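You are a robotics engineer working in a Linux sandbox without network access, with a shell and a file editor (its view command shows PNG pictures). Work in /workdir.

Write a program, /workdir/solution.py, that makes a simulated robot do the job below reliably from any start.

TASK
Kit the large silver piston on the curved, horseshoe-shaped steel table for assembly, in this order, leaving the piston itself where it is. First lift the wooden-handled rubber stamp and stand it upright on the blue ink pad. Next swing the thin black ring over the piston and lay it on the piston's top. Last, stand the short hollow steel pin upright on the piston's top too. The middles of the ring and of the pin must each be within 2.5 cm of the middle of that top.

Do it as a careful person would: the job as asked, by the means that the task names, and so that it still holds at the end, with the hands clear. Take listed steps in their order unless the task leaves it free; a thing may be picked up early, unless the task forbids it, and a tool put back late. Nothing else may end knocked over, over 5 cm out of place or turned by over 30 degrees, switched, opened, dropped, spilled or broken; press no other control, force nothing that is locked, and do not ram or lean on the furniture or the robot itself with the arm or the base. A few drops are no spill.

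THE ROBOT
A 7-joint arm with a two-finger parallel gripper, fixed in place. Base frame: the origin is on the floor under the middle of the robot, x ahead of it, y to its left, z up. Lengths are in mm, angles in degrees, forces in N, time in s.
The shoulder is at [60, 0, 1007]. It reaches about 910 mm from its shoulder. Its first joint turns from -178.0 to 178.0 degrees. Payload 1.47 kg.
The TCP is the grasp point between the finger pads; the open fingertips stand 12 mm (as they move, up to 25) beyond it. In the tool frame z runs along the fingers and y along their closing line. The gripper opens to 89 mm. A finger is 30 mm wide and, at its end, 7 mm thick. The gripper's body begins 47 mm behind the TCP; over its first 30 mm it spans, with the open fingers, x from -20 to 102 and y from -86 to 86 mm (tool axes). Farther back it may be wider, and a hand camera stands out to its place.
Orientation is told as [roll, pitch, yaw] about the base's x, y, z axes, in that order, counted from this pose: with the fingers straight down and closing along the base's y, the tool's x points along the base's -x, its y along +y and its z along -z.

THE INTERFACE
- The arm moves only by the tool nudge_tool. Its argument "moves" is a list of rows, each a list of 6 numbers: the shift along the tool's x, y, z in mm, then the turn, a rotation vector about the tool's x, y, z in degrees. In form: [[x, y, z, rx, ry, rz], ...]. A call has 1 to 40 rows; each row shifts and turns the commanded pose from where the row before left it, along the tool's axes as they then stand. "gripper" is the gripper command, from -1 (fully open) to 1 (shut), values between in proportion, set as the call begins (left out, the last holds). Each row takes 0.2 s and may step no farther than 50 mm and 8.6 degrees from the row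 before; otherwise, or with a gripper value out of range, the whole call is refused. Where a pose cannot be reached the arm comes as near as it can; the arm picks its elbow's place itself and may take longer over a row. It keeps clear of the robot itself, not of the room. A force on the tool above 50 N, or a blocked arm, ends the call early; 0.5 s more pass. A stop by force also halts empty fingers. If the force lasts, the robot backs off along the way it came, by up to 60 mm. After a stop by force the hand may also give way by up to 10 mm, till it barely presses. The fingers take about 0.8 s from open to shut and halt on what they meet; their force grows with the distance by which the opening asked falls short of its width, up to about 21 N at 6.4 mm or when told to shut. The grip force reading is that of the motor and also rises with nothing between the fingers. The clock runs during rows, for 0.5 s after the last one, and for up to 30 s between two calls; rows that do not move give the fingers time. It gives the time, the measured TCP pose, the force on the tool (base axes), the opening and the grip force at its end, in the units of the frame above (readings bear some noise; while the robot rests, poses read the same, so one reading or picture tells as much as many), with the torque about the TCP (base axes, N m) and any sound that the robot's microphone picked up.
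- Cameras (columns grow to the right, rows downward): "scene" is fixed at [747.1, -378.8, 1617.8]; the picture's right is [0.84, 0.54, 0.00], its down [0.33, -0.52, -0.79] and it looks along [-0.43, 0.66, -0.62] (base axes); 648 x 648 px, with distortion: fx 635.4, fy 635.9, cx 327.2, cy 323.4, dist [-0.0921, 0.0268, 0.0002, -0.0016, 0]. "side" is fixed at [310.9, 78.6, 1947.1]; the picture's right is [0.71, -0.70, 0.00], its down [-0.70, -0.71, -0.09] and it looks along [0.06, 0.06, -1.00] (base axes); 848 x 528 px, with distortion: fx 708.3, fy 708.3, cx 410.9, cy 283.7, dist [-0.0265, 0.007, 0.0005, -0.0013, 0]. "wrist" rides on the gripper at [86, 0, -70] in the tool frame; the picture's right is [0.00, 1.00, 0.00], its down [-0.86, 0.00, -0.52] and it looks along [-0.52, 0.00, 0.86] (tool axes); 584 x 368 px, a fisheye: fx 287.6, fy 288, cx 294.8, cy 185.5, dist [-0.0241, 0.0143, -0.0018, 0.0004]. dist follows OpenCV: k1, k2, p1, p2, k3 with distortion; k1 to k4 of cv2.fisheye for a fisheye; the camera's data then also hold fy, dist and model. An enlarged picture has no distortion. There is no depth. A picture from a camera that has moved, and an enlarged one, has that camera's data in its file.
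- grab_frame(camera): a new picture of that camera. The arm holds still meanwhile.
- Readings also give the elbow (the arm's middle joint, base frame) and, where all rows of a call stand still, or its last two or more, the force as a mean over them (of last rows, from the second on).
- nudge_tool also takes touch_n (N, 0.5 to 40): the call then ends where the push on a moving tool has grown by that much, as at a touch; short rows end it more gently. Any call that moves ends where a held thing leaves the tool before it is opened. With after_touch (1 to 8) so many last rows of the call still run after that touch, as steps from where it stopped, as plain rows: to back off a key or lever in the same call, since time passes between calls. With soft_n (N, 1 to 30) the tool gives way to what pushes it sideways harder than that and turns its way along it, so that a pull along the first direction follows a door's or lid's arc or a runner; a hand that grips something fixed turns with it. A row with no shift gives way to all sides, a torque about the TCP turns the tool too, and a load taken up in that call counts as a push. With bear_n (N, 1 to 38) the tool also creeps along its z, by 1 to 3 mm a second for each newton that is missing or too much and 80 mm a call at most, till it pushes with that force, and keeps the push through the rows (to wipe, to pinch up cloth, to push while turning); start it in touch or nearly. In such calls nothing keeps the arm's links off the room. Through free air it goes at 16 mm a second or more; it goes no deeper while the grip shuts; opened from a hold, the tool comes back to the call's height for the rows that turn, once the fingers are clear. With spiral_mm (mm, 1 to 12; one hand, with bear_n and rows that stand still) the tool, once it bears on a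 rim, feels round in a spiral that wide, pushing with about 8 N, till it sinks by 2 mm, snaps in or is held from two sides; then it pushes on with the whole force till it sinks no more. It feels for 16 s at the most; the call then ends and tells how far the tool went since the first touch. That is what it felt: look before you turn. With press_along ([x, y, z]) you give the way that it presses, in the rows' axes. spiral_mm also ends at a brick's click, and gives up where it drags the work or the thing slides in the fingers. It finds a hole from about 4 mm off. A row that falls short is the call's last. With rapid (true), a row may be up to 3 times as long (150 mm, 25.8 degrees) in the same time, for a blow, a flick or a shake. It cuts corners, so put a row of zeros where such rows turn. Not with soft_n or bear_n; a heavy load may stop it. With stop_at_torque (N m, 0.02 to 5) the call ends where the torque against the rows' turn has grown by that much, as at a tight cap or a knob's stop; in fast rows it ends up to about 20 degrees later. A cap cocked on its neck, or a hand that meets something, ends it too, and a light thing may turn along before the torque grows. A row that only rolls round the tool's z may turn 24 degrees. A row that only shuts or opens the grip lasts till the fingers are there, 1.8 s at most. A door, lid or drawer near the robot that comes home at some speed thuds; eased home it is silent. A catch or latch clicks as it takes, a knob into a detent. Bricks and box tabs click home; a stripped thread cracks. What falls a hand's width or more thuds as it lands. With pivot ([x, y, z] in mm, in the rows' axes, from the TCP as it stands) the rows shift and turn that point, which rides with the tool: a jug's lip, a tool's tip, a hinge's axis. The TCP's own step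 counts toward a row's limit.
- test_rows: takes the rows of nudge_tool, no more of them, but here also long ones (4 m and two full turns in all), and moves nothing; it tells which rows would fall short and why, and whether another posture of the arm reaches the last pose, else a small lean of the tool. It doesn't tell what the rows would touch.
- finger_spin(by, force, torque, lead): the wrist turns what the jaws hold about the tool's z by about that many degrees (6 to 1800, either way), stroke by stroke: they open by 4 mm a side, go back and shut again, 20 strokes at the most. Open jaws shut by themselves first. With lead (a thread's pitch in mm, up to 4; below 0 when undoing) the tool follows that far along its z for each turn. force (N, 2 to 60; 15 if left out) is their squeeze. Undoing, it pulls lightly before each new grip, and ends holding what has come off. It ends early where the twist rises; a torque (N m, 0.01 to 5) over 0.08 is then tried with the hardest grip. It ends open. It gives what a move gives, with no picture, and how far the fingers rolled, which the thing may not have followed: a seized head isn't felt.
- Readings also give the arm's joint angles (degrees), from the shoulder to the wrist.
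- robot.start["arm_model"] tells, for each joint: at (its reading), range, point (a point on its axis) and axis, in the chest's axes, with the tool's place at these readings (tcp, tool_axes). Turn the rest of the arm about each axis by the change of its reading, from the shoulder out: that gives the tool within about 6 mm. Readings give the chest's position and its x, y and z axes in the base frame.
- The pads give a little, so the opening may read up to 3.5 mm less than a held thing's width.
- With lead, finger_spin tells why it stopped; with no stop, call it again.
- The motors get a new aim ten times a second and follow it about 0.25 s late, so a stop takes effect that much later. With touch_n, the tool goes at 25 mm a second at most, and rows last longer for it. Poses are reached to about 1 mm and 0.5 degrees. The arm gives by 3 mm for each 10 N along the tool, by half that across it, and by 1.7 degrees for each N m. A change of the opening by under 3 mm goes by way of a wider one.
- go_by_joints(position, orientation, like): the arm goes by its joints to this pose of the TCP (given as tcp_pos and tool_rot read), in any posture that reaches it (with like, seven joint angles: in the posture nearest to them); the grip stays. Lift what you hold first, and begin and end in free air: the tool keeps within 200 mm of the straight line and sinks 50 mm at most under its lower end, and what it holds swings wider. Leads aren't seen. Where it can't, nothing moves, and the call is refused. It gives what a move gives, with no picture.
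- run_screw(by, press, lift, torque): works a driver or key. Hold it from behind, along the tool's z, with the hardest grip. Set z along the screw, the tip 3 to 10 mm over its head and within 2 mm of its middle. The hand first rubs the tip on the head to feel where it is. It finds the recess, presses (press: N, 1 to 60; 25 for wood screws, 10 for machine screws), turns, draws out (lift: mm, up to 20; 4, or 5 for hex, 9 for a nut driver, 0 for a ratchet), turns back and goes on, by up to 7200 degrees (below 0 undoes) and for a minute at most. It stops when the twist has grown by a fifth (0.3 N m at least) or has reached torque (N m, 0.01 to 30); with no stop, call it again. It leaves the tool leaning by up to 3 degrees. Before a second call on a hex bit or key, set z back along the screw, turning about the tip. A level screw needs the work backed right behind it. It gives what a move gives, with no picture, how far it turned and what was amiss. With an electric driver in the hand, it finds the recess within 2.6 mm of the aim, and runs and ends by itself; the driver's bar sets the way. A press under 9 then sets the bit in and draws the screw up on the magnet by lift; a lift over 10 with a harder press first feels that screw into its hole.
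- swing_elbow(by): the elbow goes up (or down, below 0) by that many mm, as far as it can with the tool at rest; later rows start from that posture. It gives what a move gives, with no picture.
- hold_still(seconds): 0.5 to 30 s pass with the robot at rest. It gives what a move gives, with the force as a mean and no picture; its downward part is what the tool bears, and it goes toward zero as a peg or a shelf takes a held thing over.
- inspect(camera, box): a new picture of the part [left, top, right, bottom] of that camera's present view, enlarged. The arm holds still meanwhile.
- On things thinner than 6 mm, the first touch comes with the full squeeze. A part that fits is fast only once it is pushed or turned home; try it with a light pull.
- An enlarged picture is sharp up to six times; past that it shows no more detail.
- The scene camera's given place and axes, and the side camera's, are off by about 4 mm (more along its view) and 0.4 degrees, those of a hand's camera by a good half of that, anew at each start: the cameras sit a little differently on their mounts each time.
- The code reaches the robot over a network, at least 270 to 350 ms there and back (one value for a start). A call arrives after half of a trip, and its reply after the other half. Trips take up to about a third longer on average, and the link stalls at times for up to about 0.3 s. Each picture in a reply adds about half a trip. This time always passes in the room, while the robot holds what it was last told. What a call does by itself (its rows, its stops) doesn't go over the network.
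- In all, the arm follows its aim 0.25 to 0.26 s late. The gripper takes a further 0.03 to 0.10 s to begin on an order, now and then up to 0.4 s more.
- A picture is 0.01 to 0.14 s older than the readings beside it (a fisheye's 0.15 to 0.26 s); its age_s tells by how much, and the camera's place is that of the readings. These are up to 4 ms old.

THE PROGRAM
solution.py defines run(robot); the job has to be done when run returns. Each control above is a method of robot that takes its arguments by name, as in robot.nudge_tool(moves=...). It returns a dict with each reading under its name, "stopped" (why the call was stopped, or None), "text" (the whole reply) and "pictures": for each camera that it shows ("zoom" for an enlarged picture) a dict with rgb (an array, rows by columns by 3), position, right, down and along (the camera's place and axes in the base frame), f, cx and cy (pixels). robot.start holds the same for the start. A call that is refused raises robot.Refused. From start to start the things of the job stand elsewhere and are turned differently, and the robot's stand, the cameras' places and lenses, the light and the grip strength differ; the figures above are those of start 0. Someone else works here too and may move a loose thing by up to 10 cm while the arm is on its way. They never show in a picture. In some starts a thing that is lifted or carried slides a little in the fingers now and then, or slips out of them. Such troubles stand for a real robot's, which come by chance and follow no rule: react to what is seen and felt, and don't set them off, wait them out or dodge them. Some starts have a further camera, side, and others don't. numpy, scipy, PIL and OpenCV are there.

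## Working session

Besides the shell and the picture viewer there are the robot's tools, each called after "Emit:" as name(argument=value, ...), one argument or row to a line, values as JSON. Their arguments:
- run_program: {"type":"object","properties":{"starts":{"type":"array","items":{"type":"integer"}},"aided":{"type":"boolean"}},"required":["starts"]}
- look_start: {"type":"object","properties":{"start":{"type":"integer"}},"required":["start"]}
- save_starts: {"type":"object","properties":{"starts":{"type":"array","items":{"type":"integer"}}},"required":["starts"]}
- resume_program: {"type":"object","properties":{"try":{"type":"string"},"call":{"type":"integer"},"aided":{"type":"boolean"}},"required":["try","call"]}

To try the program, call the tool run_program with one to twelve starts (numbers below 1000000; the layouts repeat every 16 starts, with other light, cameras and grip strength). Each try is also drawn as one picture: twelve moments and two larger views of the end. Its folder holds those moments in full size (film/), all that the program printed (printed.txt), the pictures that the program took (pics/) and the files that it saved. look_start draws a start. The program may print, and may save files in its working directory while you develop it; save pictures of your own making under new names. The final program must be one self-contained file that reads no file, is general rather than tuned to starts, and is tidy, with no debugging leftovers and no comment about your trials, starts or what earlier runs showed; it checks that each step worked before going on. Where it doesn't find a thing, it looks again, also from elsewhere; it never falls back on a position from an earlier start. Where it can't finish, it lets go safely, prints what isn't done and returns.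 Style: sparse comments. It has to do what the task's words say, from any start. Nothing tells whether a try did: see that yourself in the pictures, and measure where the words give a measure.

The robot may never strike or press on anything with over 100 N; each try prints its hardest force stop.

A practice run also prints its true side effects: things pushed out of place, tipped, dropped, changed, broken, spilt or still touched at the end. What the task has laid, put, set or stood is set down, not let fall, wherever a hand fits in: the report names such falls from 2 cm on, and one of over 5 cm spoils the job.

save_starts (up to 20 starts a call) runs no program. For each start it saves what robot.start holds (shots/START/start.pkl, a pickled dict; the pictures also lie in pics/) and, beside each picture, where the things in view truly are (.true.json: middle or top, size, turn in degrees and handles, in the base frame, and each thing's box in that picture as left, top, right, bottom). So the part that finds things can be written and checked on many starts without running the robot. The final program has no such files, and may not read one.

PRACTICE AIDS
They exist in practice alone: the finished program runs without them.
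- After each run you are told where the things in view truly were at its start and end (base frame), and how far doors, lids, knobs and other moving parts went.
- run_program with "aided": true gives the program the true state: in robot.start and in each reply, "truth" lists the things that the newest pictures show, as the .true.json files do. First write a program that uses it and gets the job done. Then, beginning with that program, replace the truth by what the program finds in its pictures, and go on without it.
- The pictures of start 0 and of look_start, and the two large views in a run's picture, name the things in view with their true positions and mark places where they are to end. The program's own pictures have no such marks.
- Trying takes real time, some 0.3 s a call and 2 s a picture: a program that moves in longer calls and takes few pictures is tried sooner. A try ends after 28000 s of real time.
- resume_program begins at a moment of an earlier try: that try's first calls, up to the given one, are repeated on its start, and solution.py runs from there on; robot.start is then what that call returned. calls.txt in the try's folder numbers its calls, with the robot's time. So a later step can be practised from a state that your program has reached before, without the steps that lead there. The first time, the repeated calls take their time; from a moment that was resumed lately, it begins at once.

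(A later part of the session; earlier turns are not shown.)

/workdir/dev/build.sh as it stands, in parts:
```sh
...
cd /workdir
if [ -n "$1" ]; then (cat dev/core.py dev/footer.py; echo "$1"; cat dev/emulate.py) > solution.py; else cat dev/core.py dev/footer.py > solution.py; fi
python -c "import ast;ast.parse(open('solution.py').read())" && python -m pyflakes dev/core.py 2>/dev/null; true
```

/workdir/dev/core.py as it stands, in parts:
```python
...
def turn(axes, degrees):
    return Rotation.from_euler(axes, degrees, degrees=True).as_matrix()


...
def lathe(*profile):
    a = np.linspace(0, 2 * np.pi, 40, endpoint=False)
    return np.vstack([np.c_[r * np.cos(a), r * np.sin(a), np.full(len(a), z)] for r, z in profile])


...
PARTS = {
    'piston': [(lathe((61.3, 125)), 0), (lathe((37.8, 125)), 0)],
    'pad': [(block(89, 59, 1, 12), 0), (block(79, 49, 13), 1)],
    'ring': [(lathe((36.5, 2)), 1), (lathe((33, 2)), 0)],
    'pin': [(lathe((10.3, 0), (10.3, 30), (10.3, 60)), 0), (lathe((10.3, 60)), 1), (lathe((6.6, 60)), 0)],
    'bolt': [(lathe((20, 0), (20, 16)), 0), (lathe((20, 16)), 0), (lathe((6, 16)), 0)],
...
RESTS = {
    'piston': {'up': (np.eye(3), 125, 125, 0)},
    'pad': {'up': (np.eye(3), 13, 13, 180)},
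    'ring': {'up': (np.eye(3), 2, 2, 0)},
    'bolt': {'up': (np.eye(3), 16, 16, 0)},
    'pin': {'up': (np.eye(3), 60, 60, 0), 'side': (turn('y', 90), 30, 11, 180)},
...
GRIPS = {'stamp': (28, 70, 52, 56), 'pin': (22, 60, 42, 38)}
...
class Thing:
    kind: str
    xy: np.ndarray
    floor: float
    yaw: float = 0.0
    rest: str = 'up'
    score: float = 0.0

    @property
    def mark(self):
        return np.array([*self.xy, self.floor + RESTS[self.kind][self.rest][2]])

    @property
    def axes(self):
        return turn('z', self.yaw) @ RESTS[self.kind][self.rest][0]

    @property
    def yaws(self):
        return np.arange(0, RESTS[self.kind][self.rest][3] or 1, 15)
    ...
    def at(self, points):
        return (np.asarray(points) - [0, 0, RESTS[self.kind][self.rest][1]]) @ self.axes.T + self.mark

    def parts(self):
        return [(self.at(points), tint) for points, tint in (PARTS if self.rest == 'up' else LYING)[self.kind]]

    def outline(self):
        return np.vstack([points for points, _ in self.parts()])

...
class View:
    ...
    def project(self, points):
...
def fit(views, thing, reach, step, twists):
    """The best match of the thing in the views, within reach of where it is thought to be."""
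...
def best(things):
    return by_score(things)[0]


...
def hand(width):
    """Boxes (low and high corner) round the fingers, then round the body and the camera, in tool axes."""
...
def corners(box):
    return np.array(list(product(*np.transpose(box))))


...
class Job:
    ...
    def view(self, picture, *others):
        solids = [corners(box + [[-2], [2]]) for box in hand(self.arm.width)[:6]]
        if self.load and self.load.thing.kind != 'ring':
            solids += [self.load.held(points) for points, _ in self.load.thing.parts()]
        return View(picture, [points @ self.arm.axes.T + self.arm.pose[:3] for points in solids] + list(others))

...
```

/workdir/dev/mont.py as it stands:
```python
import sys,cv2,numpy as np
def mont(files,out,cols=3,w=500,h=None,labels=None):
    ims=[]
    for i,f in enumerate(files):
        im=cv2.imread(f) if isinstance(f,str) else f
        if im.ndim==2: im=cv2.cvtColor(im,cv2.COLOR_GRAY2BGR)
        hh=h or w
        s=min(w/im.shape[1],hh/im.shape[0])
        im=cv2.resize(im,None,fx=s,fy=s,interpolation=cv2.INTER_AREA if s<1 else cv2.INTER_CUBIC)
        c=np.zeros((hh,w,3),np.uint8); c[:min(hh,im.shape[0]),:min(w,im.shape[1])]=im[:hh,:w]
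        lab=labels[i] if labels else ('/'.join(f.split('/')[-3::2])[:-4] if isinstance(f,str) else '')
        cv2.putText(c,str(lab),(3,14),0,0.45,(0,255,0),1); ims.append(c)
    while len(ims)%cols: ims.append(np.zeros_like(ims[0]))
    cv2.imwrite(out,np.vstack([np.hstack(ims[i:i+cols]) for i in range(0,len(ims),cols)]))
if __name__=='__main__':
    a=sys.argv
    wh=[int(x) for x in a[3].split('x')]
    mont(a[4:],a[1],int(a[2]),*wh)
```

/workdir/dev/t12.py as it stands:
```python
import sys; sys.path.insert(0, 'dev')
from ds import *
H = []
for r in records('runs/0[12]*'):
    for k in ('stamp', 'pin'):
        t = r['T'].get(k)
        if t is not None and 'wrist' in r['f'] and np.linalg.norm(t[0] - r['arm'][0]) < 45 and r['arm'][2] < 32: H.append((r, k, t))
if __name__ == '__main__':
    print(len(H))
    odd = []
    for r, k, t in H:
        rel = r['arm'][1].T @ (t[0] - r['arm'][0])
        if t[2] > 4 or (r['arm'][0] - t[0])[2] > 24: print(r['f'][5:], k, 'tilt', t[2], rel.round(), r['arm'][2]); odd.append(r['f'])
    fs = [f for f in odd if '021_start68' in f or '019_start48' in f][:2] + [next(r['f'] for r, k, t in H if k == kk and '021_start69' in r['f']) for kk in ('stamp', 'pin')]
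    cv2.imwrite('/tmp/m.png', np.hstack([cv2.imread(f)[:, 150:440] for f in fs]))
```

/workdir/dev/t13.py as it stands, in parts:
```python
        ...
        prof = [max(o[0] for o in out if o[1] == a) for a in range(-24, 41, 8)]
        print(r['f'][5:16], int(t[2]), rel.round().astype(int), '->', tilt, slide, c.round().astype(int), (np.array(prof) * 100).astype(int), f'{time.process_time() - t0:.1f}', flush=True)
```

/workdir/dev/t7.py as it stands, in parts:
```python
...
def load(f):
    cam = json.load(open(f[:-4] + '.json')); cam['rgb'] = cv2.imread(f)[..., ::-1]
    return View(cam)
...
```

```bash
cd /workdir; cat > dev/t14.py <<'E'
import sys; sys.path.insert(0, 'dev')
from t12 import *
from mont import mont
def overlay(r, k, t, s=3):
    v = view(r); p, R, w = r['arm']
    im = cv2.resize(cv2.imread(r['f']), None, fx=s, fy=s, interpolation=cv2.INTER_CUBIC)
    th = Thing(k, t[0][:2].copy(), t[0][2] - GRIPS[k][1] / 2, t[1])
    for pts, _ in th.parts():
        cv2.polylines(im, [cv2.convexHull(((v.project(pts) + 0.5) * s).astype(np.int32))], True, (0, 255, 0), 1)
    for b in hand(w)[:6]:
        cv2.polylines(im, [cv2.convexHull(((v.project(corners(b) @ R.T + p) + 0.5) * s).astype(np.int32))], True, (0, 0, 255), 1)
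    return im[:, 170 * s:420 * s]
if __name__ == '__main__':
    sel = [h for h in H if '021_start68/pics/034' in h[0]['f'] or '019_start48/pics/087' in h[0]['f']]
    sel += [next(h for h in H if h[1] == kk and '021_start69' in h[0]['f']) for kk in ('stamp', 'pin')]
    for r, k, t in sel: print(r['f'], k, t, r['arm'])
    mont([overlay(*h) for h in sel], '/tmp/m.png', 4, 480, 720, [h[0]['f'][5:] for h in sel])
E
python dev/t14.py
```

```text
runs/019_start48/pics/087_wrist.png pin (array([ 601.,  113., 1111.]), -82.0, 12.0) (array([ 610.4,  108. , 1144.2]), array([[ 0.79790124, -0.48328238,  0.36026622],
       [-0.44046515, -0.87546453, -0.19887764],
       [ 0.41151436,  0.        , -0.91140328]]), 21.6)
runs/021_start68/pics/034_wrist.png stamp (array([ 192.,  320., 1018.]), -166.0, 26.0) (array([ 176.4,  308.4, 1036.5]), array([[-0.85499397, -0.48570349, -0.18187202],
       [-0.47588354,  0.87411696, -0.09723375],
       [ 0.20620419,  0.00341563, -0.97850302]]), 27.7)
runs/021_start69/pics/033_wrist.png stamp (array([ 175.,  358., 1029.]), -18.0, 5.0) (array([ 177.4,  355.7, 1048.6]), array([[ 0.96825988, -0.1443562 ,  0.20404436],
       [-0.14125384, -0.98952579, -0.02976685],
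       [ 0.20620419,  0.        , -0.97850899]]), 28.5)
runs/021_start69/pics/110_wrist.png pin (array([ 663.,  106., 1129.]), 72.0, 1.0) (array([ 665.1,  104.7, 1146.4]), array([[ 0.8442137 , -0.50421098,  0.18186403],
       [-0.49331865, -0.86357882, -0.10425129],
       [ 0.20961856, -0.00170655, -0.97778175]]), 21.7)
```

View /tmp/m.png

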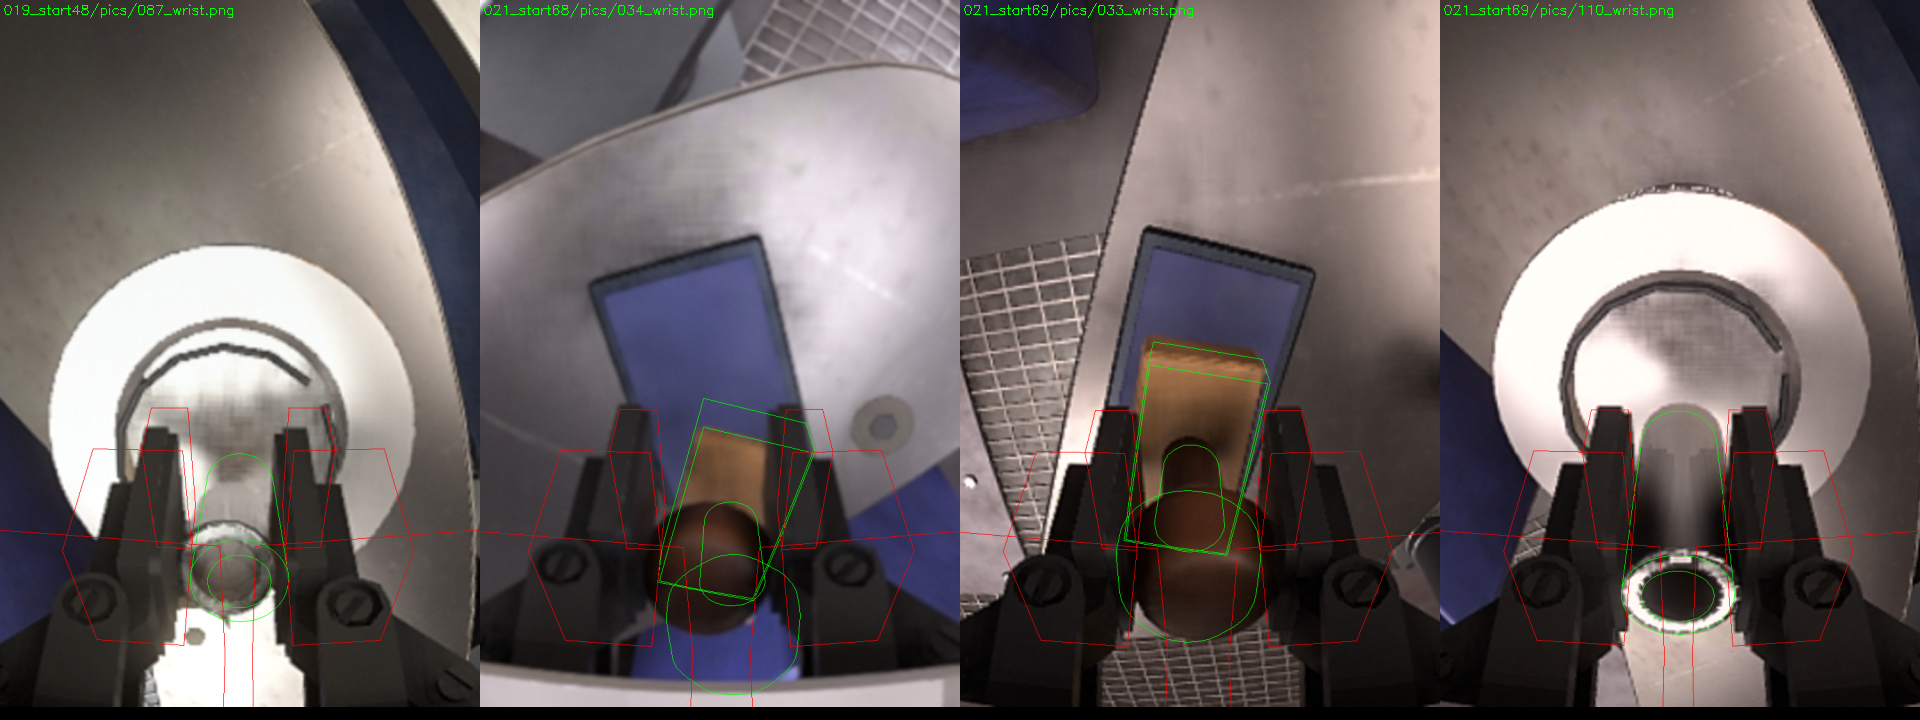

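```bash
cd /workdir; python - <<'E'
import re
s = open('dev/core.py').read()
s = s.replace("""    score: float = 0.0

    @property
    def mark(self):""", """    score: float = 0.0
    tilt: tuple = (0, 0, 0)

    @property
    def mark(self):""")
s = s.replace("""        return turn('z', self.yaw) @ RESTS[self.kind][self.rest][0]
""", """        return Rotation.from_rotvec(self.tilt, degrees=True).as_matrix() @ turn('z', self.yaw) @ RESTS[self.kind][self.rest][0]
""")
open('dev/core.py', 'w').write(s)
E
cat > dev/t15.py <<'E'
import sys, time; sys.path.insert(0, 'dev')
from t12 import *
def tipped(thing, tilt):
    t = replace(thing, tilt=tuple(tilt))
    return replace(t, floor=thing.floor + thing.outline()[:, 2].min() - t.outline()[:, 2].min())
def view2(r, idx=(0, 1, 3, 4)):
    cam = json.load(open(r['f'][:-4] + '.json')); cam['rgb'] = cv2.imread(r['f'])[..., ::-1]
    p, R, w = r['arm']
    return View(cam, [corners(hand(w)[i]) @ R.T + p for i in idx])
TILTS = range(-30, 43, 6)
def analyse(r, k, t, idx):
    p, R, w = r['arm']; v = view2(r, idx)
    L = GRIPS[k][1]; a = np.radians(t[2] if t[2] < 90 else 180 - t[2])
    floor = t[0][2] - L / 2 * np.cos(a) - (22 if k == 'stamp' else 11) * np.sin(a)
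    base = Thing(k, p[:2].copy(), floor, t[1])
    return [fit([v], tipped(base, R[:, 1] * -d), 14, 1.0, (-12, -6, 0, 6, 12)) for d in TILTS]
if __name__ == '__main__':
    part = int(sys.argv[1]); idx = eval(sys.argv[2])
    for r, k, t in [h for h in H if h[1] == ('stamp', 'pin')[part]]:
        if 30 < t[2] < 150: continue
        t0 = time.process_time(); out = analyse(r, k, t, idx); i = int(np.argmax([o.score for o in out]))
        rel = r['arm'][1].T @ (t[0] - r['arm'][0]); c = r['arm'][1].T @ (out[i].at([0, 0, GRIPS[k][1] / 2]) - r['arm'][0])
        print(r['f'][5:16], int(t[2]), rel.round().astype(int), '->', TILTS[i], c.round().astype(int), (np.array([o.score for o in out]) * 100).astype(int), f'{time.process_time() - t0:.1f}', flush=True)
E
(python dev/t15.py 0 "(0,1,3,4)" > /tmp/a0 &  python dev/t15.py 1 "(0,1,3,4)" > /tmp/a1; wait); cat /tmp/a0; echo; cat /tmp/a1
```

```text
012_start0/ 1 [-2 -1 15] -> 24 [4 0 8] [49 49 51 57 58 67 63 65 68 71 67 60 58] 0.4
012_start1/ 1 [-7  0 19] -> 0 [-5  1 20] [54 55 59 62 72 83 78 74 72 67 64 62 61] 0.5
013_start16 12 [-6  4 24] -> 6 [-6  3 25] [55 57 62 69 77 77 77 76 75 76 70 65 64] 0.5
013_start17 1 [-5  0 21] -> 0 [-6 -2 21] [48 50 53 53 60 65 60 55 51 53 54 51 48] 0.4
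013_start21 0 [-3  0 17] -> 0 [-2  0 17] [46 49 53 56 58 72 68 66 67 67 64 56 49] 0.5
013_start23 5 [-4  2 19] -> 0 [-5  2 20] [51 51 54 59 68 74 69 66 65 67 66 61 61] 0.5
013_start26 1 [-4  0 14] -> 24 [5 0 7] [50 52 57 60 62 64 60 61 63 66 60 55 46] 0.5
013_start27 1 [-4  0 20] -> 0 [-4 -1 20] [54 56 58 62 71 81 75 72 66 64 64 62 57] 0.4
013_start30 3 [-1  1 16] -> 0 [-3  2 16] [54 54 58 62 67 82 77 74 73 70 65 60 56] 0.5
013_start31 5 [-2  2 18] -> 0 [-4 -1 20] [48 47 48 49 58 69 65 63 62 61 58 54 50] 0.4
015_start33 7 [ 3  1 13] -> 30 [ 5 -2  5] [35 36 37 40 46 51 52 52 51 54 56 54 48] 0.5
016_start34 6 [ 6 -2 16] -> -30 [14 20  4] [0 0 0 0 0 0 0 0 0 0 0 0 0] 0.0
016_start36 9 [ 0  0 15] -> 0 [-1 -1 18] [43 47 53 63 76 80 80 77 72 66 64 55 51] 0.4
016_start37 5 [ 9 -1 13] -> -30 [  5 -18   5] [0 0 0 0 0 0 0 0 0 0 0 0 0] 0.0
016_start38 5 [-3  0 10] -> 0 [ 2  2 13] [51 50 51 52 59 70 66 63 64 64 57 54 49] 0.4
016_start39 6 [-6 -2 16] -> 0 [-6  0 18] [49 53 54 53 56 68 64 62 61 59 57 55 55] 0.4
016_start41 1 [-4  0 20] -> 0 [-3 -1 20] [51 52 53 57 60 70 63 58 54 51 49 50 48] 0.4
017_start42 2 [-5  1 20] -> 0 [-7  0 20] [59 59 62 67 79 82 75 71 71 68 65 62 59] 0.5
017_start43 2 [-2 -1 16] -> 0 [-3 -1 16] [52 54 56 58 64 78 74 70 68 65 60 58 54] 0.4
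018_start44 1 [-5  0 18] -> 0 [-4  1 19] [56 58 59 60 69 81 78 76 75 74 70 67 67] 0.5
018_start45 2 [-4  0 18] -> 0 [-4 -3 19] [53 53 55 59 67 79 73 73 72 69 61 60 60] 0.5
018_start46 8 [-6 -4 20] -> 0 [-7 -4 22] [54 55 59 64 71 71 69 71 70 67 62 59 55] 0.4
018_start47 0 [-6  0 17] -> 0 [-4  1 17] [40 41 43 45 57 65 60 56 52 49 46 45 40] 0.5
018_start48 3 [ 2  1 17] -> 0 [-2 -3 17] [49 50 49 53 65 76 72 70 69 68 63 59 66] 0.5
018_start49 1 [-3  0 16] -> 0 [-4  2 16] [51 49 50 53 63 75 70 69 66 64 63 63 59] 0.4
018_start50 3 [-4 -1 22] -> 0 [-6  2 23] [52 53 58 61 67 80 74 72 69 65 60 60 61] 0.4
018_start51 0 [-4  1 19] -> 0 [-6  0 18] [57 59 60 65 76 78 72 67 64 66 64 61 59] 0.4
018_start52 1 [-5  0 18] -> 0 [-6  1 18] [54 55 54 59 71 76 72 71 70 73 74 66 67] 0.4
018_start53 0 [-3  0 12] -> 30 [3 1 3] [49 47 50 56 58 64 59 60 61 65 67 56 47] 0.5
019_start46 6 [-6  3 17] -> -6 [-6  3 17] [61 61 63 70 77 74 72 71 70 66 64 60 58] 0.4
019_start48 8 [ 0  4 24] -> 0 [-5  1 26] [50 52 57 61 71 80 79 77 78 76 68 66 66] 0.4
019_start54 1 [-8 -1 20] -> -6 [-3  0 19] [61 58 61 72 81 77 73 71 71 74 75 68 69] 0.4
019_start55 8 [-1  3 15] -> 0 [-6 -4 17] [46 47 47 50 57 66 63 61 60 59 60 55 55] 0.4
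019_start56 1 [-11   0  20] -> -6 [-5  0 19] [62 61 63 72 79 71 70 67 64 64 62 63 59] 0.4
019_start57 2 [-10  -1  21] -> -6 [-6  2 20] [62 65 69 78 86 80 77 77 74 73 70 67 69] 0.4
019_start57 2 [-11   0  22] -> -6 [-7  2 20] [67 69 71 78 86 83 78 76 75 76 72 68 69] 0.4
019_start58 4 [ 1 -1 17] -> 0 [-3  0 18] [56 58 59 60 63 76 72 70 69 67 61 54 52] 0.4
019_start59 7 [-3  2 18] -> 0 [-5  4 20] [55 55 57 62 71 75 70 68 67 66 66 66 62] 0.4
019_start60 0 [-1  0 13] -> 0 [-1  0 13] [37 38 41 45 46 62 56 54 56 60 57 51 46] 0.4
019_start61 1 [-3  1 25] -> -6 [-3  0 22] [57 59 60 67 80 77 72 66 67 66 62 56 55] 0.4
020_start62 6 [ 1  1 14] -> 0 [-1 -4 16] [48 50 53 59 60 73 69 67 69 69 63 58 51] 0.4
020_start63 0 [-7  0 22] -> -6 [-6  1 20] [48 51 56 61 63 54 54 54 53 51 51 47 41] 0.4
020_start64 3 [-4 -1 20] -> 0 [-7 -2 21] [49 50 52 56 68 80 75 70 67 61 57 54 58] 0.4
020_start65 3 [-3  2 17] -> -6 [-3 -1 15] [50 50 49 49 57 56 53 53 53 54 54 49 48] 0.4
020_start67 1 [-1  0 16] -> 0 [-3 -1 16] [43 44 48 48 55 67 64 61 59 57 57 52 49] 0.4
021_start68 26 [-23   2  14] -> 30 [-12  -6  12] [41 42 43 43 49 58 53 51 53 57 60 50 49] 0.4
021_start69 5 [-7 -2 19] -> -6 [-3  1 18] [57 58 60 67 73 71 69 65 64 64 62 59 59] 0.4

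012_start0/ 0 [-3  0 16] -> 42 [-27   1  11] [36 34 38 39 40 42 38 34 34 35 34 39 44] 0.1
012_start1/ 1 [-9  0 20] -> 42 [-33   2  16] [42 43 51 56 60 62 59 56 53 53 55 64 72] 0.1
013_start16 0 [-18   0  39] -> -30 [-20  -1  37] [65 55 45 51 50 50 48 49 49 49 48 45 37] 0.1
013_start17 1 [-9  0 21] -> 36 [-27  -2  12] [37 41 39 43 47 46 45 44 45 48 50 51 49] 0.1
013_start21 0 [-7  0 15] -> 42 [-28   0   6] [35 41 39 42 45 45 44 41 39 42 45 49 49] 0.1
013_start26 0 [-9  0 14] -> -18 [ 6  3 19] [40 42 43 38 40 36 35 34 32 31 33 36 40] 0.1
013_start27 0 [-10   0  18] -> -12 [-2 -2 20] [43 41 42 46 44 39 36 34 32 35 37 41 45] 0.1
013_start31 0 [-4  1 20] -> -12 [ 4 -5 20] [42 46 50 53 51 48 46 45 43 43 44 49 52] 0.1
015_start33 0 [-2  0 18] -> -12 [ 7 -3 18] [40 42 48 50 47 42 42 40 39 39 39 42 48] 0.1
016_start34 0 [-3  0 19] -> 42 [-27   2  15] [40 42 50 52 53 54 50 48 46 45 48 52 61] 0.1
016_start36 0 [-7  0 15] -> 42 [-28   0   6] [41 39 41 44 42 36 35 32 30 32 34 40 45] 0.1
016_start38 179 [-7  0 15] -> -18 [12  3 18] [39 42 50 49 48 47 43 40 41 40 40 44 49] 0.1
016_start41 1 [-4  0 21] -> 42 [-30  -1  17] [33 32 37 41 44 45 42 37 35 36 39 50 59] 0.1
017_start42 0 [-7  0 14] -> 36 [-27  -1   5] [42 42 45 47 45 43 39 37 36 39 42 48 47] 0.1
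017_start43 0 [-2  0  9] -> 42 [-24   0   0] [40 44 45 43 45 44 41 41 39 40 43 49 53] 0.1
018_start44 0 [-2  0 11] -> 42 [-27   0   6] [40 39 44 47 47 47 44 42 41 39 39 42 51] 0.1
018_start45 1 [-4  0 12] -> 42 [-30  -2   8] [41 44 53 59 61 63 61 58 56 56 56 61 68] 0.1
018_start47 0 [-8  0 11] -> 42 [-34   0   7] [49 44 43 43 46 50 45 38 36 36 42 48 61] 0.1
018_start48 0 [-8  0 25] -> 36 [-29  -2  16] [48 38 39 42 46 48 42 41 41 45 45 49 48] 0.1
018_start48 180 [-2 -1 14] -> -12 [ 2 -3 14] [41 48 55 57 56 53 51 49 47 45 45 50 53] 0.1
018_start49 0 [-5  0 12] -> -24 [ 8  3 16] [46 49 44 46 46 45 42 42 41 42 44 47 48] 0.1
018_start50 0 [4 1 6] -> 42 [-25   3   1] [44 42 38 39 42 48 47 49 49 48 46 49 53] 0.1
018_start51 0 [-4  0 14] -> 42 [-33   1   8] [49 45 49 53 57 61 57 53 50 48 50 57 67] 0.1
018_start52 0 [-6 -1 11] -> 42 [-31  -2   7] [44 42 47 52 57 60 58 54 52 51 51 58 71] 0.1
018_start53 0 [-1  0  6] -> -12 [13  2  8] [44 40 43 46 40 38 31 31 31 30 29 31 37] 0.1
019_start46 1 [-2  0 21] -> -30 [ 27 -19   7] [0 0 0 0 0 0 0 0 0 0 0 0 0] 0.0
019_start48 12 [-23   0  26] -> 18 [-30  -2  23] [41 43 41 40 39 38 40 43 46 46 45 42 44] 0.1
019_start48 0 [-1  0 12] -> 42 [-32  -4   6] [41 40 43 48 53 58 56 54 53 52 55 59 66] 0.1
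019_start54 0 [-6  0 13] -> 42 [-33   1   8] [45 42 45 49 51 52 51 48 48 47 47 55 59] 0.1
019_start55 0 [-2  0 25] -> 42 [-29  -4  20] [39 44 48 51 51 48 46 45 46 45 44 47 52] 0.1
019_start56 1 [-10   0  13] -> 42 [-32   0   4] [39 39 46 46 44 45 40 37 36 40 43 50 50] 0.1
019_start57 1 [-9  1 16] -> 42 [-35   2  11] [45 43 49 54 57 61 60 59 59 60 65 70 75] 0.1
019_start58 0 [-4  0 11] -> 42 [-27   2   1] [44 48 47 47 47 46 44 44 42 41 44 48 51] 0.1
019_start59 0 [-8  0 14] -> 42 [-31   1   4] [39 40 50 54 55 56 54 55 51 52 55 59 63] 0.1
019_start60 0 [-3  0 21] -> 42 [-30   1  16] [38 38 35 44 48 53 50 46 45 45 47 51 60] 0.1
019_start61 0 [-1  0 14] -> 42 [-32  -1   8] [48 42 41 47 47 50 45 41 40 39 43 53 60] 0.1
020_start62 0 [-3  0  9] -> -12 [ 6 -5 10] [41 42 48 51 50 48 45 43 42 41 42 45 50] 0.1
020_start64 0 [ 0  0 12] -> -12 [ 9 -3 12] [40 43 49 49 47 44 42 40 38 38 37 41 48] 0.1
021_start69 1 [-6  0 16] -> 42 [-33   1  12] [42 37 39 42 49 52 45 42 40 40 43 53 64] 0.1
```

```bash
cd /workdir; cat > /tmp/x.py <<'E'
import sys; sys.path.insert(0, 'dev')
from t12 import *
from mont import mont
for kk, out in (('pin', '/tmp/m.png'), ('stamp', '/tmp/m2.png')):
    sel = [h for h in H if h[1] == kk and not 30 < h[2][2] < 150][:40]
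    ims = []
    for r, k, t in sel:
        im = cv2.imread(r['f']); cam = json.load(open(r['f'][:-4] + '.json'))
        u = int(cam['cx']); ims.append(im[150:368, u - 60:u + 60])
    mont(ims, out, 10, 180, 327, [h[0]['f'][5:16] + ' %d' % h[2][2] for h in sel])
E
python /tmp/x.py
```

```text
(no output)
```

View /tmp/m.png

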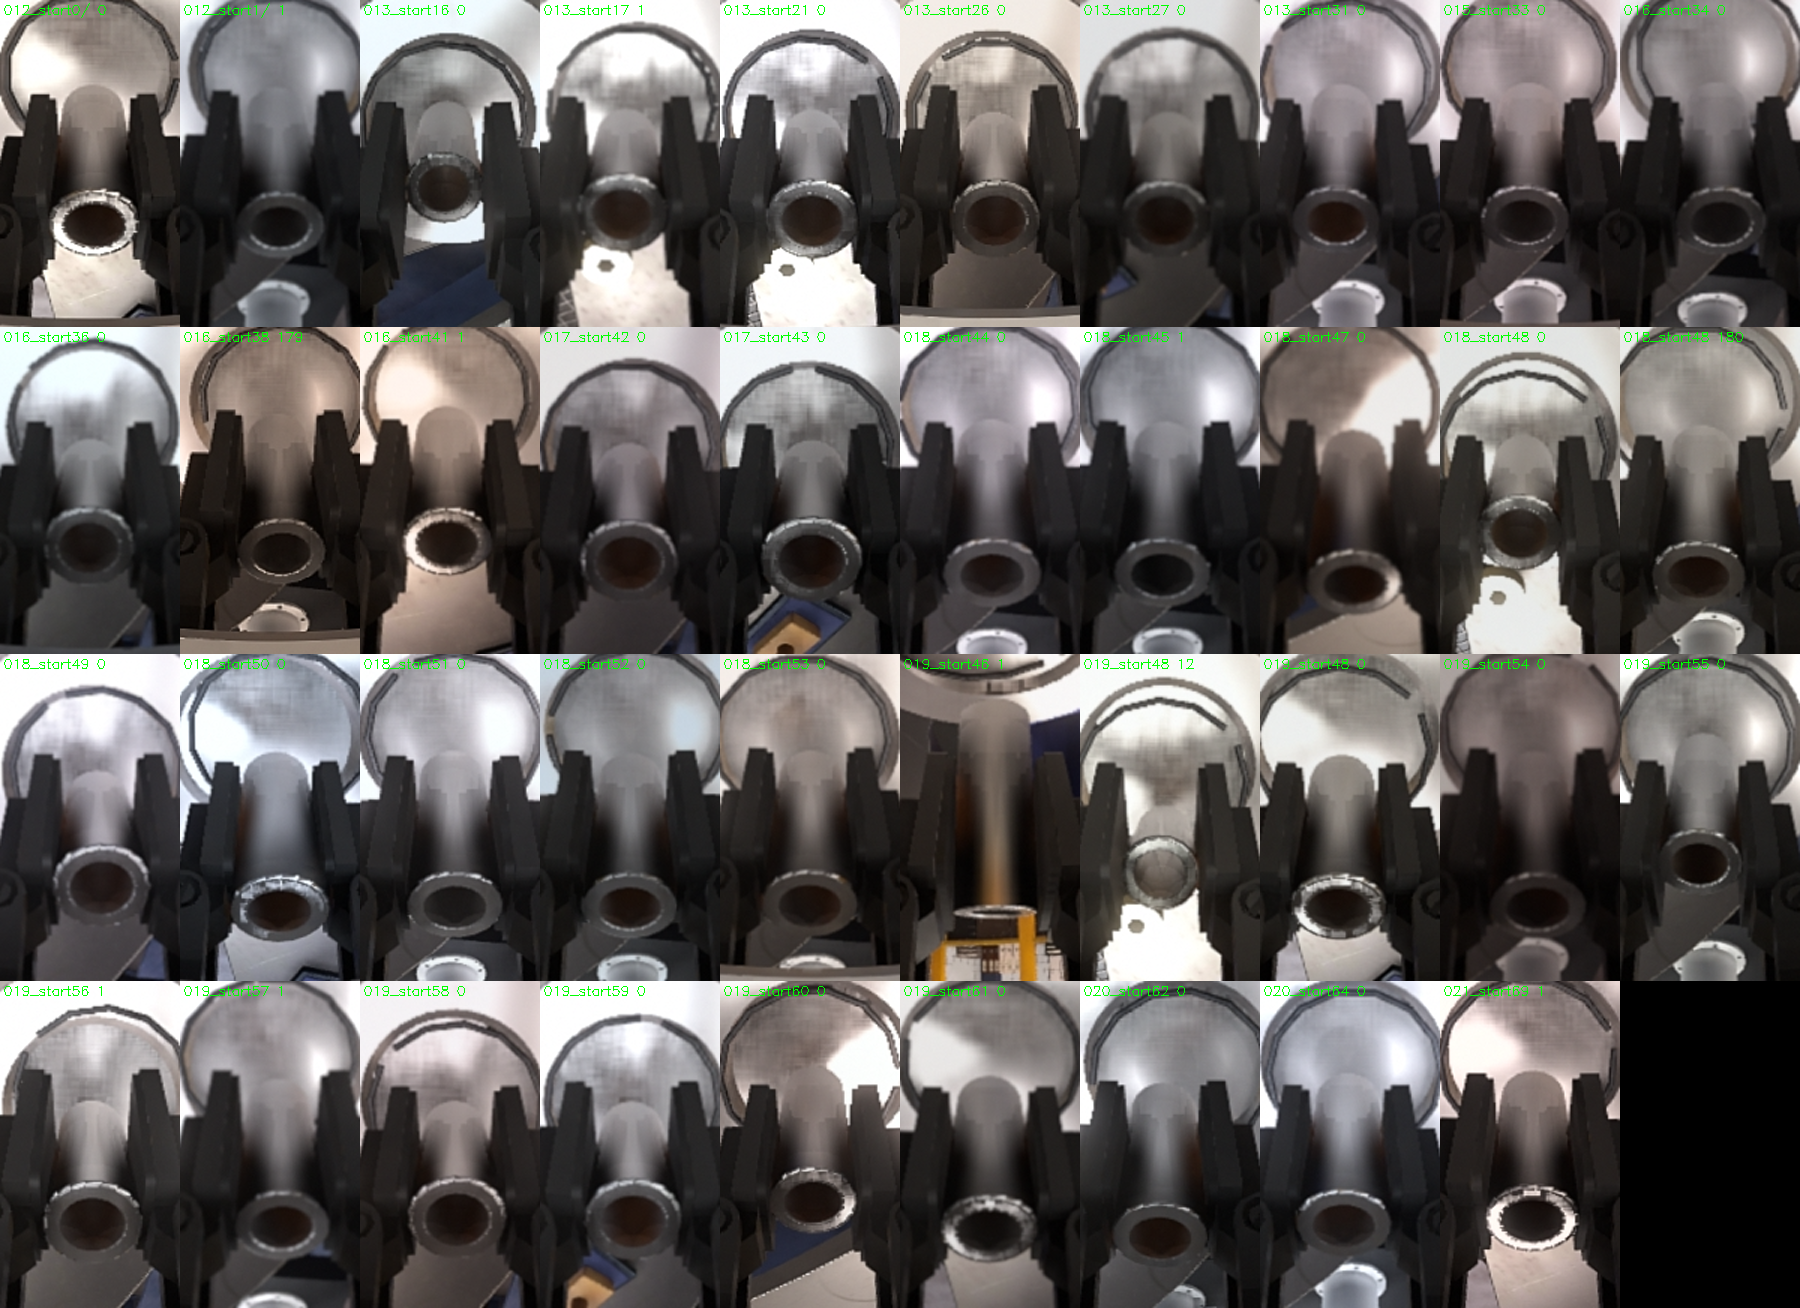

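View /tmp/m2.png

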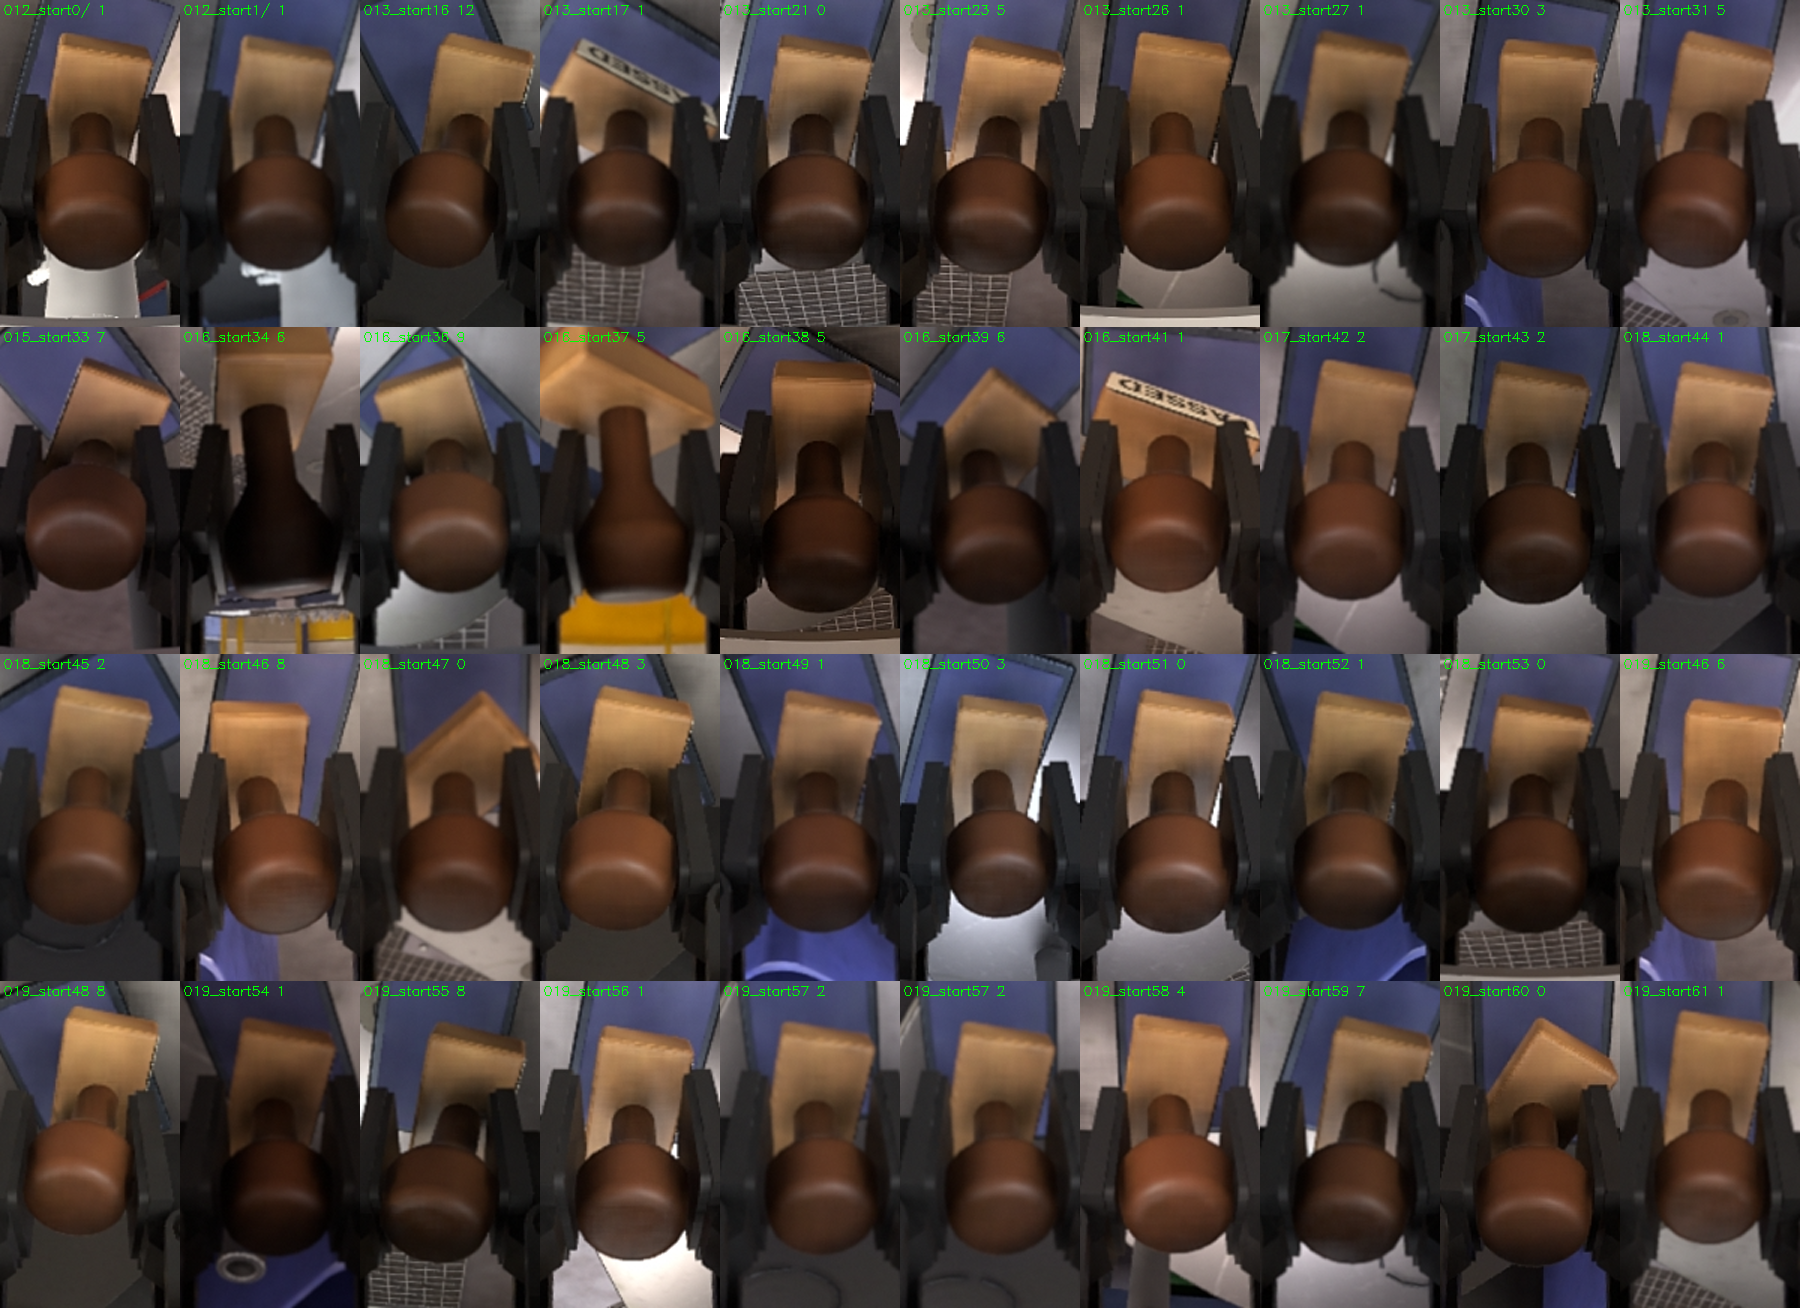

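```bash
cd /workdir; cat > dev/t16.py <<'E'
import sys, time; sys.path.insert(0, 'dev')
import core
from t15 import *
core.PARTS['pin'] = [(lathe((10.8, 60)), 0), (lathe((7, 60)), 0)]
def analyse(r, k, t, idx):
    p, R, w = r['arm']; v = view2(r, idx)
    L = GRIPS[k][1]; a = np.radians(t[2] if t[2] < 90 else 180 - t[2])
    floor = t[0][2] - L / 2 * np.cos(a) - (22 if k == 'stamp' else 11) * np.sin(a)
    base = Thing(k, p[:2].copy(), floor, t[1])
    if k == 'pin':
        f = np.cos
        return [best(fit([v], replace(base, tilt=tuple(R[:, 1] * -d), floor=floor + 60 * (np.cos(np.radians(d)) - 1) + 11 * abs(np.sin(np.radians(d))) + dz), 15, 0.5, [0]) for dz in (-8, -4, 0, 4, 8)) for d in TILTS]
    return [fit([v], tipped(base, R[:, 1] * -d), 16, 1.0, (-12, -6, 0, 6, 12)) for d in TILTS]
if __name__ == '__main__':
    part = int(sys.argv[1]); idx = eval(sys.argv[2])
    for r, k, t in [h for h in H if h[1] == ('stamp', 'pin')[part]]:
        if 30 < t[2] < 150: continue
        t0 = time.process_time(); out = analyse(r, k, t, idx); i = int(np.argmax([o.score for o in out]))
        rel = r['arm'][1].T @ (t[0] - r['arm'][0]); c = r['arm'][1].T @ (out[i].at([0, 0, GRIPS[k][1] / 2]) - r['arm'][0])
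        print(r['f'][5:16], int(t[2]), rel.round().astype(int), '->', TILTS[i], c.round().astype(int), (np.array([o.score for o in out]) * 100).astype(int), f'{time.process_time() - t0:.1f}', flush=True)
E
(python dev/t16.py 0 "(0,1,3,4)" > /tmp/a0 &  python dev/t16.py 1 "(0,1,3,4)" > /tmp/a1; wait); cat /tmp/a0; echo; cat /tmp/a1
```

```text
012_start0/ 1 [-2 -1 15] -> 24 [4 0 8] [35 36 41 47 47 51 48 50 53 57 55 47 47] 0.4
012_start1/ 1 [-7  0 19] -> 0 [-6  2 20] [42 44 48 49 59 71 66 63 59 53 49 50 51] 0.5
013_start16 12 [-6  4 24] -> -6 [-7  3 24] [42 44 50 58 64 62 59 57 60 62 57 51 49] 0.4
013_start17 1 [-5  0 21] -> 0 [-6 -3 21] [38 39 40 37 45 54 49 45 41 38 38 38 37] 0.4
013_start21 0 [-3  0 17] -> 0 [-2  0 17] [33 36 40 43 43 58 53 52 53 55 52 51 44] 0.5
013_start23 5 [-4  2 19] -> 0 [-5  2 20] [38 39 39 41 53 60 57 52 50 53 52 54 49] 0.5
013_start26 1 [-4  0 14] -> 30 [5 1 6] [33 36 41 46 48 49 45 46 48 54 54 45 30] 0.4
013_start27 1 [-4  0 20] -> 0 [-4 -1 20] [45 47 49 50 56 68 62 60 54 50 50 51 47] 0.4
013_start30 3 [-1  1 16] -> 0 [-3  2 16] [41 42 47 52 54 67 63 60 59 56 50 48 46] 0.4
013_start31 5 [-2  2 18] -> 0 [-4 -1 20] [40 40 39 38 46 59 55 53 50 48 44 42 43] 0.4
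015_start33 7 [ 3  1 13] -> 30 [6 1 5] [19 21 22 26 33 38 38 39 41 43 50 48 34] 0.4
016_start34 6 [ 6 -2 16] -> -30 [14 23  4] [0 0 0 0 0 0 0 0 0 0 0 0 0] 0.0
016_start36 9 [ 0  0 15] -> 6 [ 2 -1 16] [30 35 43 52 65 67 67 64 58 56 48 33 30] 0.4
016_start37 5 [ 9 -1 13] -> -30 [  4 -21   6] [0 0 0 0 0 0 0 0 0 0 0 0 0] 0.0
016_start38 5 [-3  0 10] -> 0 [ 3  2 13] [36 35 34 36 42 50 47 45 45 45 40 35 32] 0.5
016_start39 6 [-6 -2 16] -> 0 [-6  0 18] [36 40 42 39 40 56 52 50 50 48 45 43 43] 0.4
016_start41 1 [-4  0 20] -> 0 [-3 -1 20] [38 39 40 42 47 59 52 48 45 42 35 39 36] 0.4
017_start42 2 [-5  1 20] -> 0 [-7  0 20] [45 45 47 51 65 70 64 57 54 51 47 46 45] 0.4
017_start43 2 [-2 -1 16] -> 0 [-3 -1 16] [43 45 48 50 53 66 62 59 57 54 47 44 45] 0.4
018_start44 1 [-5  0 18] -> 0 [-4  1 19] [46 48 50 48 56 71 67 66 64 63 58 57 55] 0.4
018_start45 2 [-4  0 18] -> 0 [-5 -3 19] [38 39 43 46 53 63 58 58 58 55 47 46 44] 0.4
018_start46 8 [-6 -4 20] -> -6 [-7 -2 19] [41 39 43 49 58 58 55 56 56 52 47 48 43] 0.4
018_start47 0 [-6  0 17] -> 0 [-4  1 17] [26 27 29 30 44 54 49 45 42 38 36 32 29] 0.4
018_start48 3 [ 2  1 17] -> 0 [-2 -3 17] [32 33 35 38 50 61 57 55 54 52 49 45 50] 0.4
018_start49 1 [-3  0 16] -> 0 [-4  2 16] [32 32 35 38 46 60 55 53 50 47 45 45 44] 0.4
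018_start50 3 [-4 -1 22] -> 0 [-6  2 23] [43 44 47 51 53 65 60 58 56 51 45 45 48] 0.4
018_start51 0 [-4  1 19] -> 0 [-7  1 18] [47 49 50 52 64 68 62 57 51 51 47 46 47] 0.4
018_start52 1 [-5  0 18] -> 0 [-6  1 18] [42 43 43 44 56 65 59 58 55 58 57 54 51] 0.4
018_start53 0 [-3  0 12] -> 30 [3 1 3] [32 32 35 42 45 48 44 45 46 51 55 45 37] 0.4
019_start46 6 [-6  3 17] -> -6 [-6  3 17] [46 45 47 53 63 58 56 55 53 50 46 46 45] 0.4
019_start48 8 [ 0  4 24] -> 0 [-5  1 26] [38 40 44 48 56 65 64 61 60 57 49 51 51] 0.4
019_start54 1 [-8 -1 20] -> -6 [-3  0 19] [44 41 42 54 65 63 58 54 54 55 55 53 51] 0.4
019_start55 8 [-1  3 15] -> 0 [-6 -4 17] [32 33 35 34 42 55 51 49 48 47 46 46 44] 0.4
019_start56 1 [-11   0  20] -> -6 [-5  0 19] [53 50 51 60 68 60 59 54 49 48 48 47 47] 0.4
019_start57 2 [-10  -1  21] -> -6 [-6  2 20] [45 47 53 64 74 69 64 62 58 54 51 53 57] 0.4
019_start57 2 [-11   0  22] -> -6 [-7  2 20] [53 55 55 63 74 72 67 63 60 59 56 55 57] 0.4
019_start58 4 [ 1 -1 17] -> 0 [-3  0 18] [42 45 46 46 48 64 60 58 56 54 50 44 39] 0.4
019_start59 7 [-3  2 18] -> 0 [-5  4 20] [43 43 42 46 57 59 55 53 51 50 48 49 47] 0.4
019_start60 0 [-1  0 13] -> 0 [-1  0 13] [22 24 27 32 31 45 39 36 39 44 44 40 33] 0.4
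019_start61 1 [-3  1 25] -> 0 [-8  0 24] [47 50 50 54 66 67 63 57 51 49 46 45 44] 0.4
020_start62 6 [ 1  1 14] -> 0 [-1 -4 16] [34 36 41 47 47 58 55 53 56 57 52 46 41] 0.4
020_start63 0 [-7  0 22] -> -6 [-6  1 20] [34 36 42 48 51 43 43 42 39 35 37 35 27] 0.4
020_start64 3 [-4 -1 20] -> 0 [-7 -2 21] [34 35 37 39 50 65 59 54 51 44 41 42 44] 0.4
020_start65 3 [-3  2 17] -> 0 [-9  0 17] [36 36 36 34 42 43 41 37 37 38 37 36 34] 0.4
020_start67 1 [-1  0 16] -> 0 [-4 -1 16] [30 34 39 36 41 57 52 50 48 48 46 44 41] 0.4
021_start68 26 [-23   2  14] -> 30 [-12  -6  12] [29 29 29 28 36 48 44 42 44 49 54 44 41] 0.4
021_start69 5 [-7 -2 19] -> 0 [-9  3 20] [44 45 46 50 58 59 57 52 50 49 46 50 49] 0.4

012_start0/ 0 [-3  0 16] -> 0 [-7  1 23] [33 48 63 75 78 80 75 60 56 55 55 56 61] 0.7
012_start1/ 1 [-9  0 20] -> 6 [-17   2  26] [27 35 51 60 65 68 70 67 59 58 58 64 67] 0.7
013_start16 0 [-18   0  39] -> 0 [-16  -2  36] [40 49 54 60 70 70 69 67 66 66 66 66 68] 0.7
013_start17 1 [-9  0 21] -> 6 [-18  -3  24] [52 63 65 66 70 72 74 73 72 71 72 72 73] 0.7
013_start21 0 [-7  0 15] -> 0 [-13   0  21] [62 73 73 70 76 77 76 70 63 65 71 76 77] 0.7
013_start26 0 [-9  0 14] -> 42 [-34   1  12] [47 60 63 65 68 70 62 52 48 49 56 67 70] 0.7
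013_start27 0 [-10   0  18] -> 0 [-17  -2  24] [52 64 66 69 70 71 70 65 62 64 67 69 69] 0.7
013_start31 0 [-4  1 20] -> -12 [ 0 -5 23] [24 41 58 68 66 62 60 52 50 50 50 50 53] 0.7
015_start33 0 [-2  0 18] -> -6 [ 0 -2 21] [27 37 54 64 68 67 60 55 50 47 48 54 58] 0.7
016_start34 0 [-3  0 19] -> -6 [-6  2 26] [36 37 52 62 65 63 63 56 50 48 49 51 57] 0.7
016_start36 0 [-7  0 15] -> 42 [-35  -1  11] [51 62 65 68 72 72 65 56 51 54 62 69 74] 0.7
016_start38 179 [-7  0 15] -> 0 [-7  3 23] [31 35 52 62 68 70 59 50 48 48 48 50 53] 0.7
016_start41 1 [-4  0 21] -> 0 [-3 -1 22] [21 32 48 62 75 79 79 76 67 63 64 69 75] 0.7
017_start42 0 [-7  0 14] -> -18 [-5 -1 21] [51 63 73 67 67 69 69 67 65 65 68 68 69] 0.7
017_start43 0 [-2  0  9] -> 0 [-9  0 15] [46 60 68 70 73 74 72 62 56 57 63 70 70] 0.7
018_start44 0 [-2  0 11] -> 0 [-5  1 14] [39 34 56 72 71 75 74 65 54 50 50 55 61] 0.8
018_start45 1 [-4  0 12] -> 0 [-3 -3 13] [31 27 50 66 70 72 72 72 61 57 56 63 59] 0.7
018_start47 0 [-8  0 11] -> 0 [-6  1 12] [18 38 55 65 73 79 78 77 65 58 59 64 67] 0.7
018_start48 0 [-8  0 25] -> 42 [-36  -3  18] [51 57 57 61 65 64 64 60 58 59 61 65 66] 0.7
018_start48 180 [-2 -1 14] -> -12 [-7 -3 20] [28 38 60 71 63 65 63 62 55 53 53 51 54] 0.8
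018_start49 0 [-5  0 12] -> -18 [-2  3 20] [56 66 72 69 69 69 68 64 62 62 65 67 68] 0.7
018_start50 0 [4 1 6] -> 0 [-5  2 12] [32 32 52 60 75 82 74 54 54 54 54 53 53] 0.7
018_start51 0 [-4  0 14] -> 0 [-6  1 14] [30 35 61 70 71 74 74 70 63 59 57 57 57] 0.8
018_start52 0 [-6 -1 11] -> 6 [-16  -1  16] [29 32 52 67 71 76 77 71 59 56 56 59 56] 0.7
018_start53 0 [-1  0  6] -> -6 [-2  0 13] [56 38 54 63 70 70 59 44 41 40 39 41 48] 0.8
019_start46 1 [-2  0 21] -> -30 [ 30 -20  14] [0 0 0 0 0 0 0 0 0 0 0 0 0] 0.0
019_start48 12 [-23   0  26] -> 24 [-33  -3  21] [51 55 55 55 56 55 59 60 60 61 60 61 59] 0.7
019_start48 0 [-1  0 12] -> 6 [-11  -3  13] [30 34 51 65 69 79 81 80 71 63 63 69 74] 0.7
019_start54 0 [-6  0 13] -> -6 [-7  1 16] [19 39 53 64 66 64 63 62 55 51 51 53 51] 0.7
019_start55 0 [-2  0 25] -> -12 [ 7 -4 21] [18 35 52 62 61 62 57 48 46 44 45 47 51] 0.7
019_start56 1 [-10   0  13] -> -12 [-9 -1 20] [46 61 70 74 69 70 70 69 69 69 69 68 70] 0.7
019_start57 1 [-9  1 16] -> -6 [-10   2  19] [42 45 61 68 72 69 71 71 70 67 68 63 66] 0.7
019_start58 0 [-4  0 11] -> 42 [-32   1   3] [51 67 73 71 73 75 73 67 65 65 68 74 76] 0.7
019_start59 0 [-8  0 14] -> 42 [-35   0   6] [40 56 67 65 65 68 68 67 66 65 66 68 69] 0.7
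019_start60 0 [-3  0 21] -> 6 [-15   1  25] [23 37 48 60 77 82 82 68 58 59 58 59 70] 0.7
019_start61 0 [-1  0 14] -> 6 [-12  -1  15] [18 34 49 57 67 76 79 77 72 66 66 68 66] 0.7
020_start62 0 [-3  0  9] -> -12 [-3 -3 16] [22 31 51 70 62 66 64 50 45 47 46 47 47] 0.7
020_start64 0 [ 0  0 12] -> 0 [-9 -2 18] [23 35 60 67 74 77 67 49 46 47 47 47 55] 0.7
021_start69 1 [-6  0 16] -> 6 [-12   1  18] [26 41 57 73 79 80 82 78 72 68 68 69 68] 0.7
```

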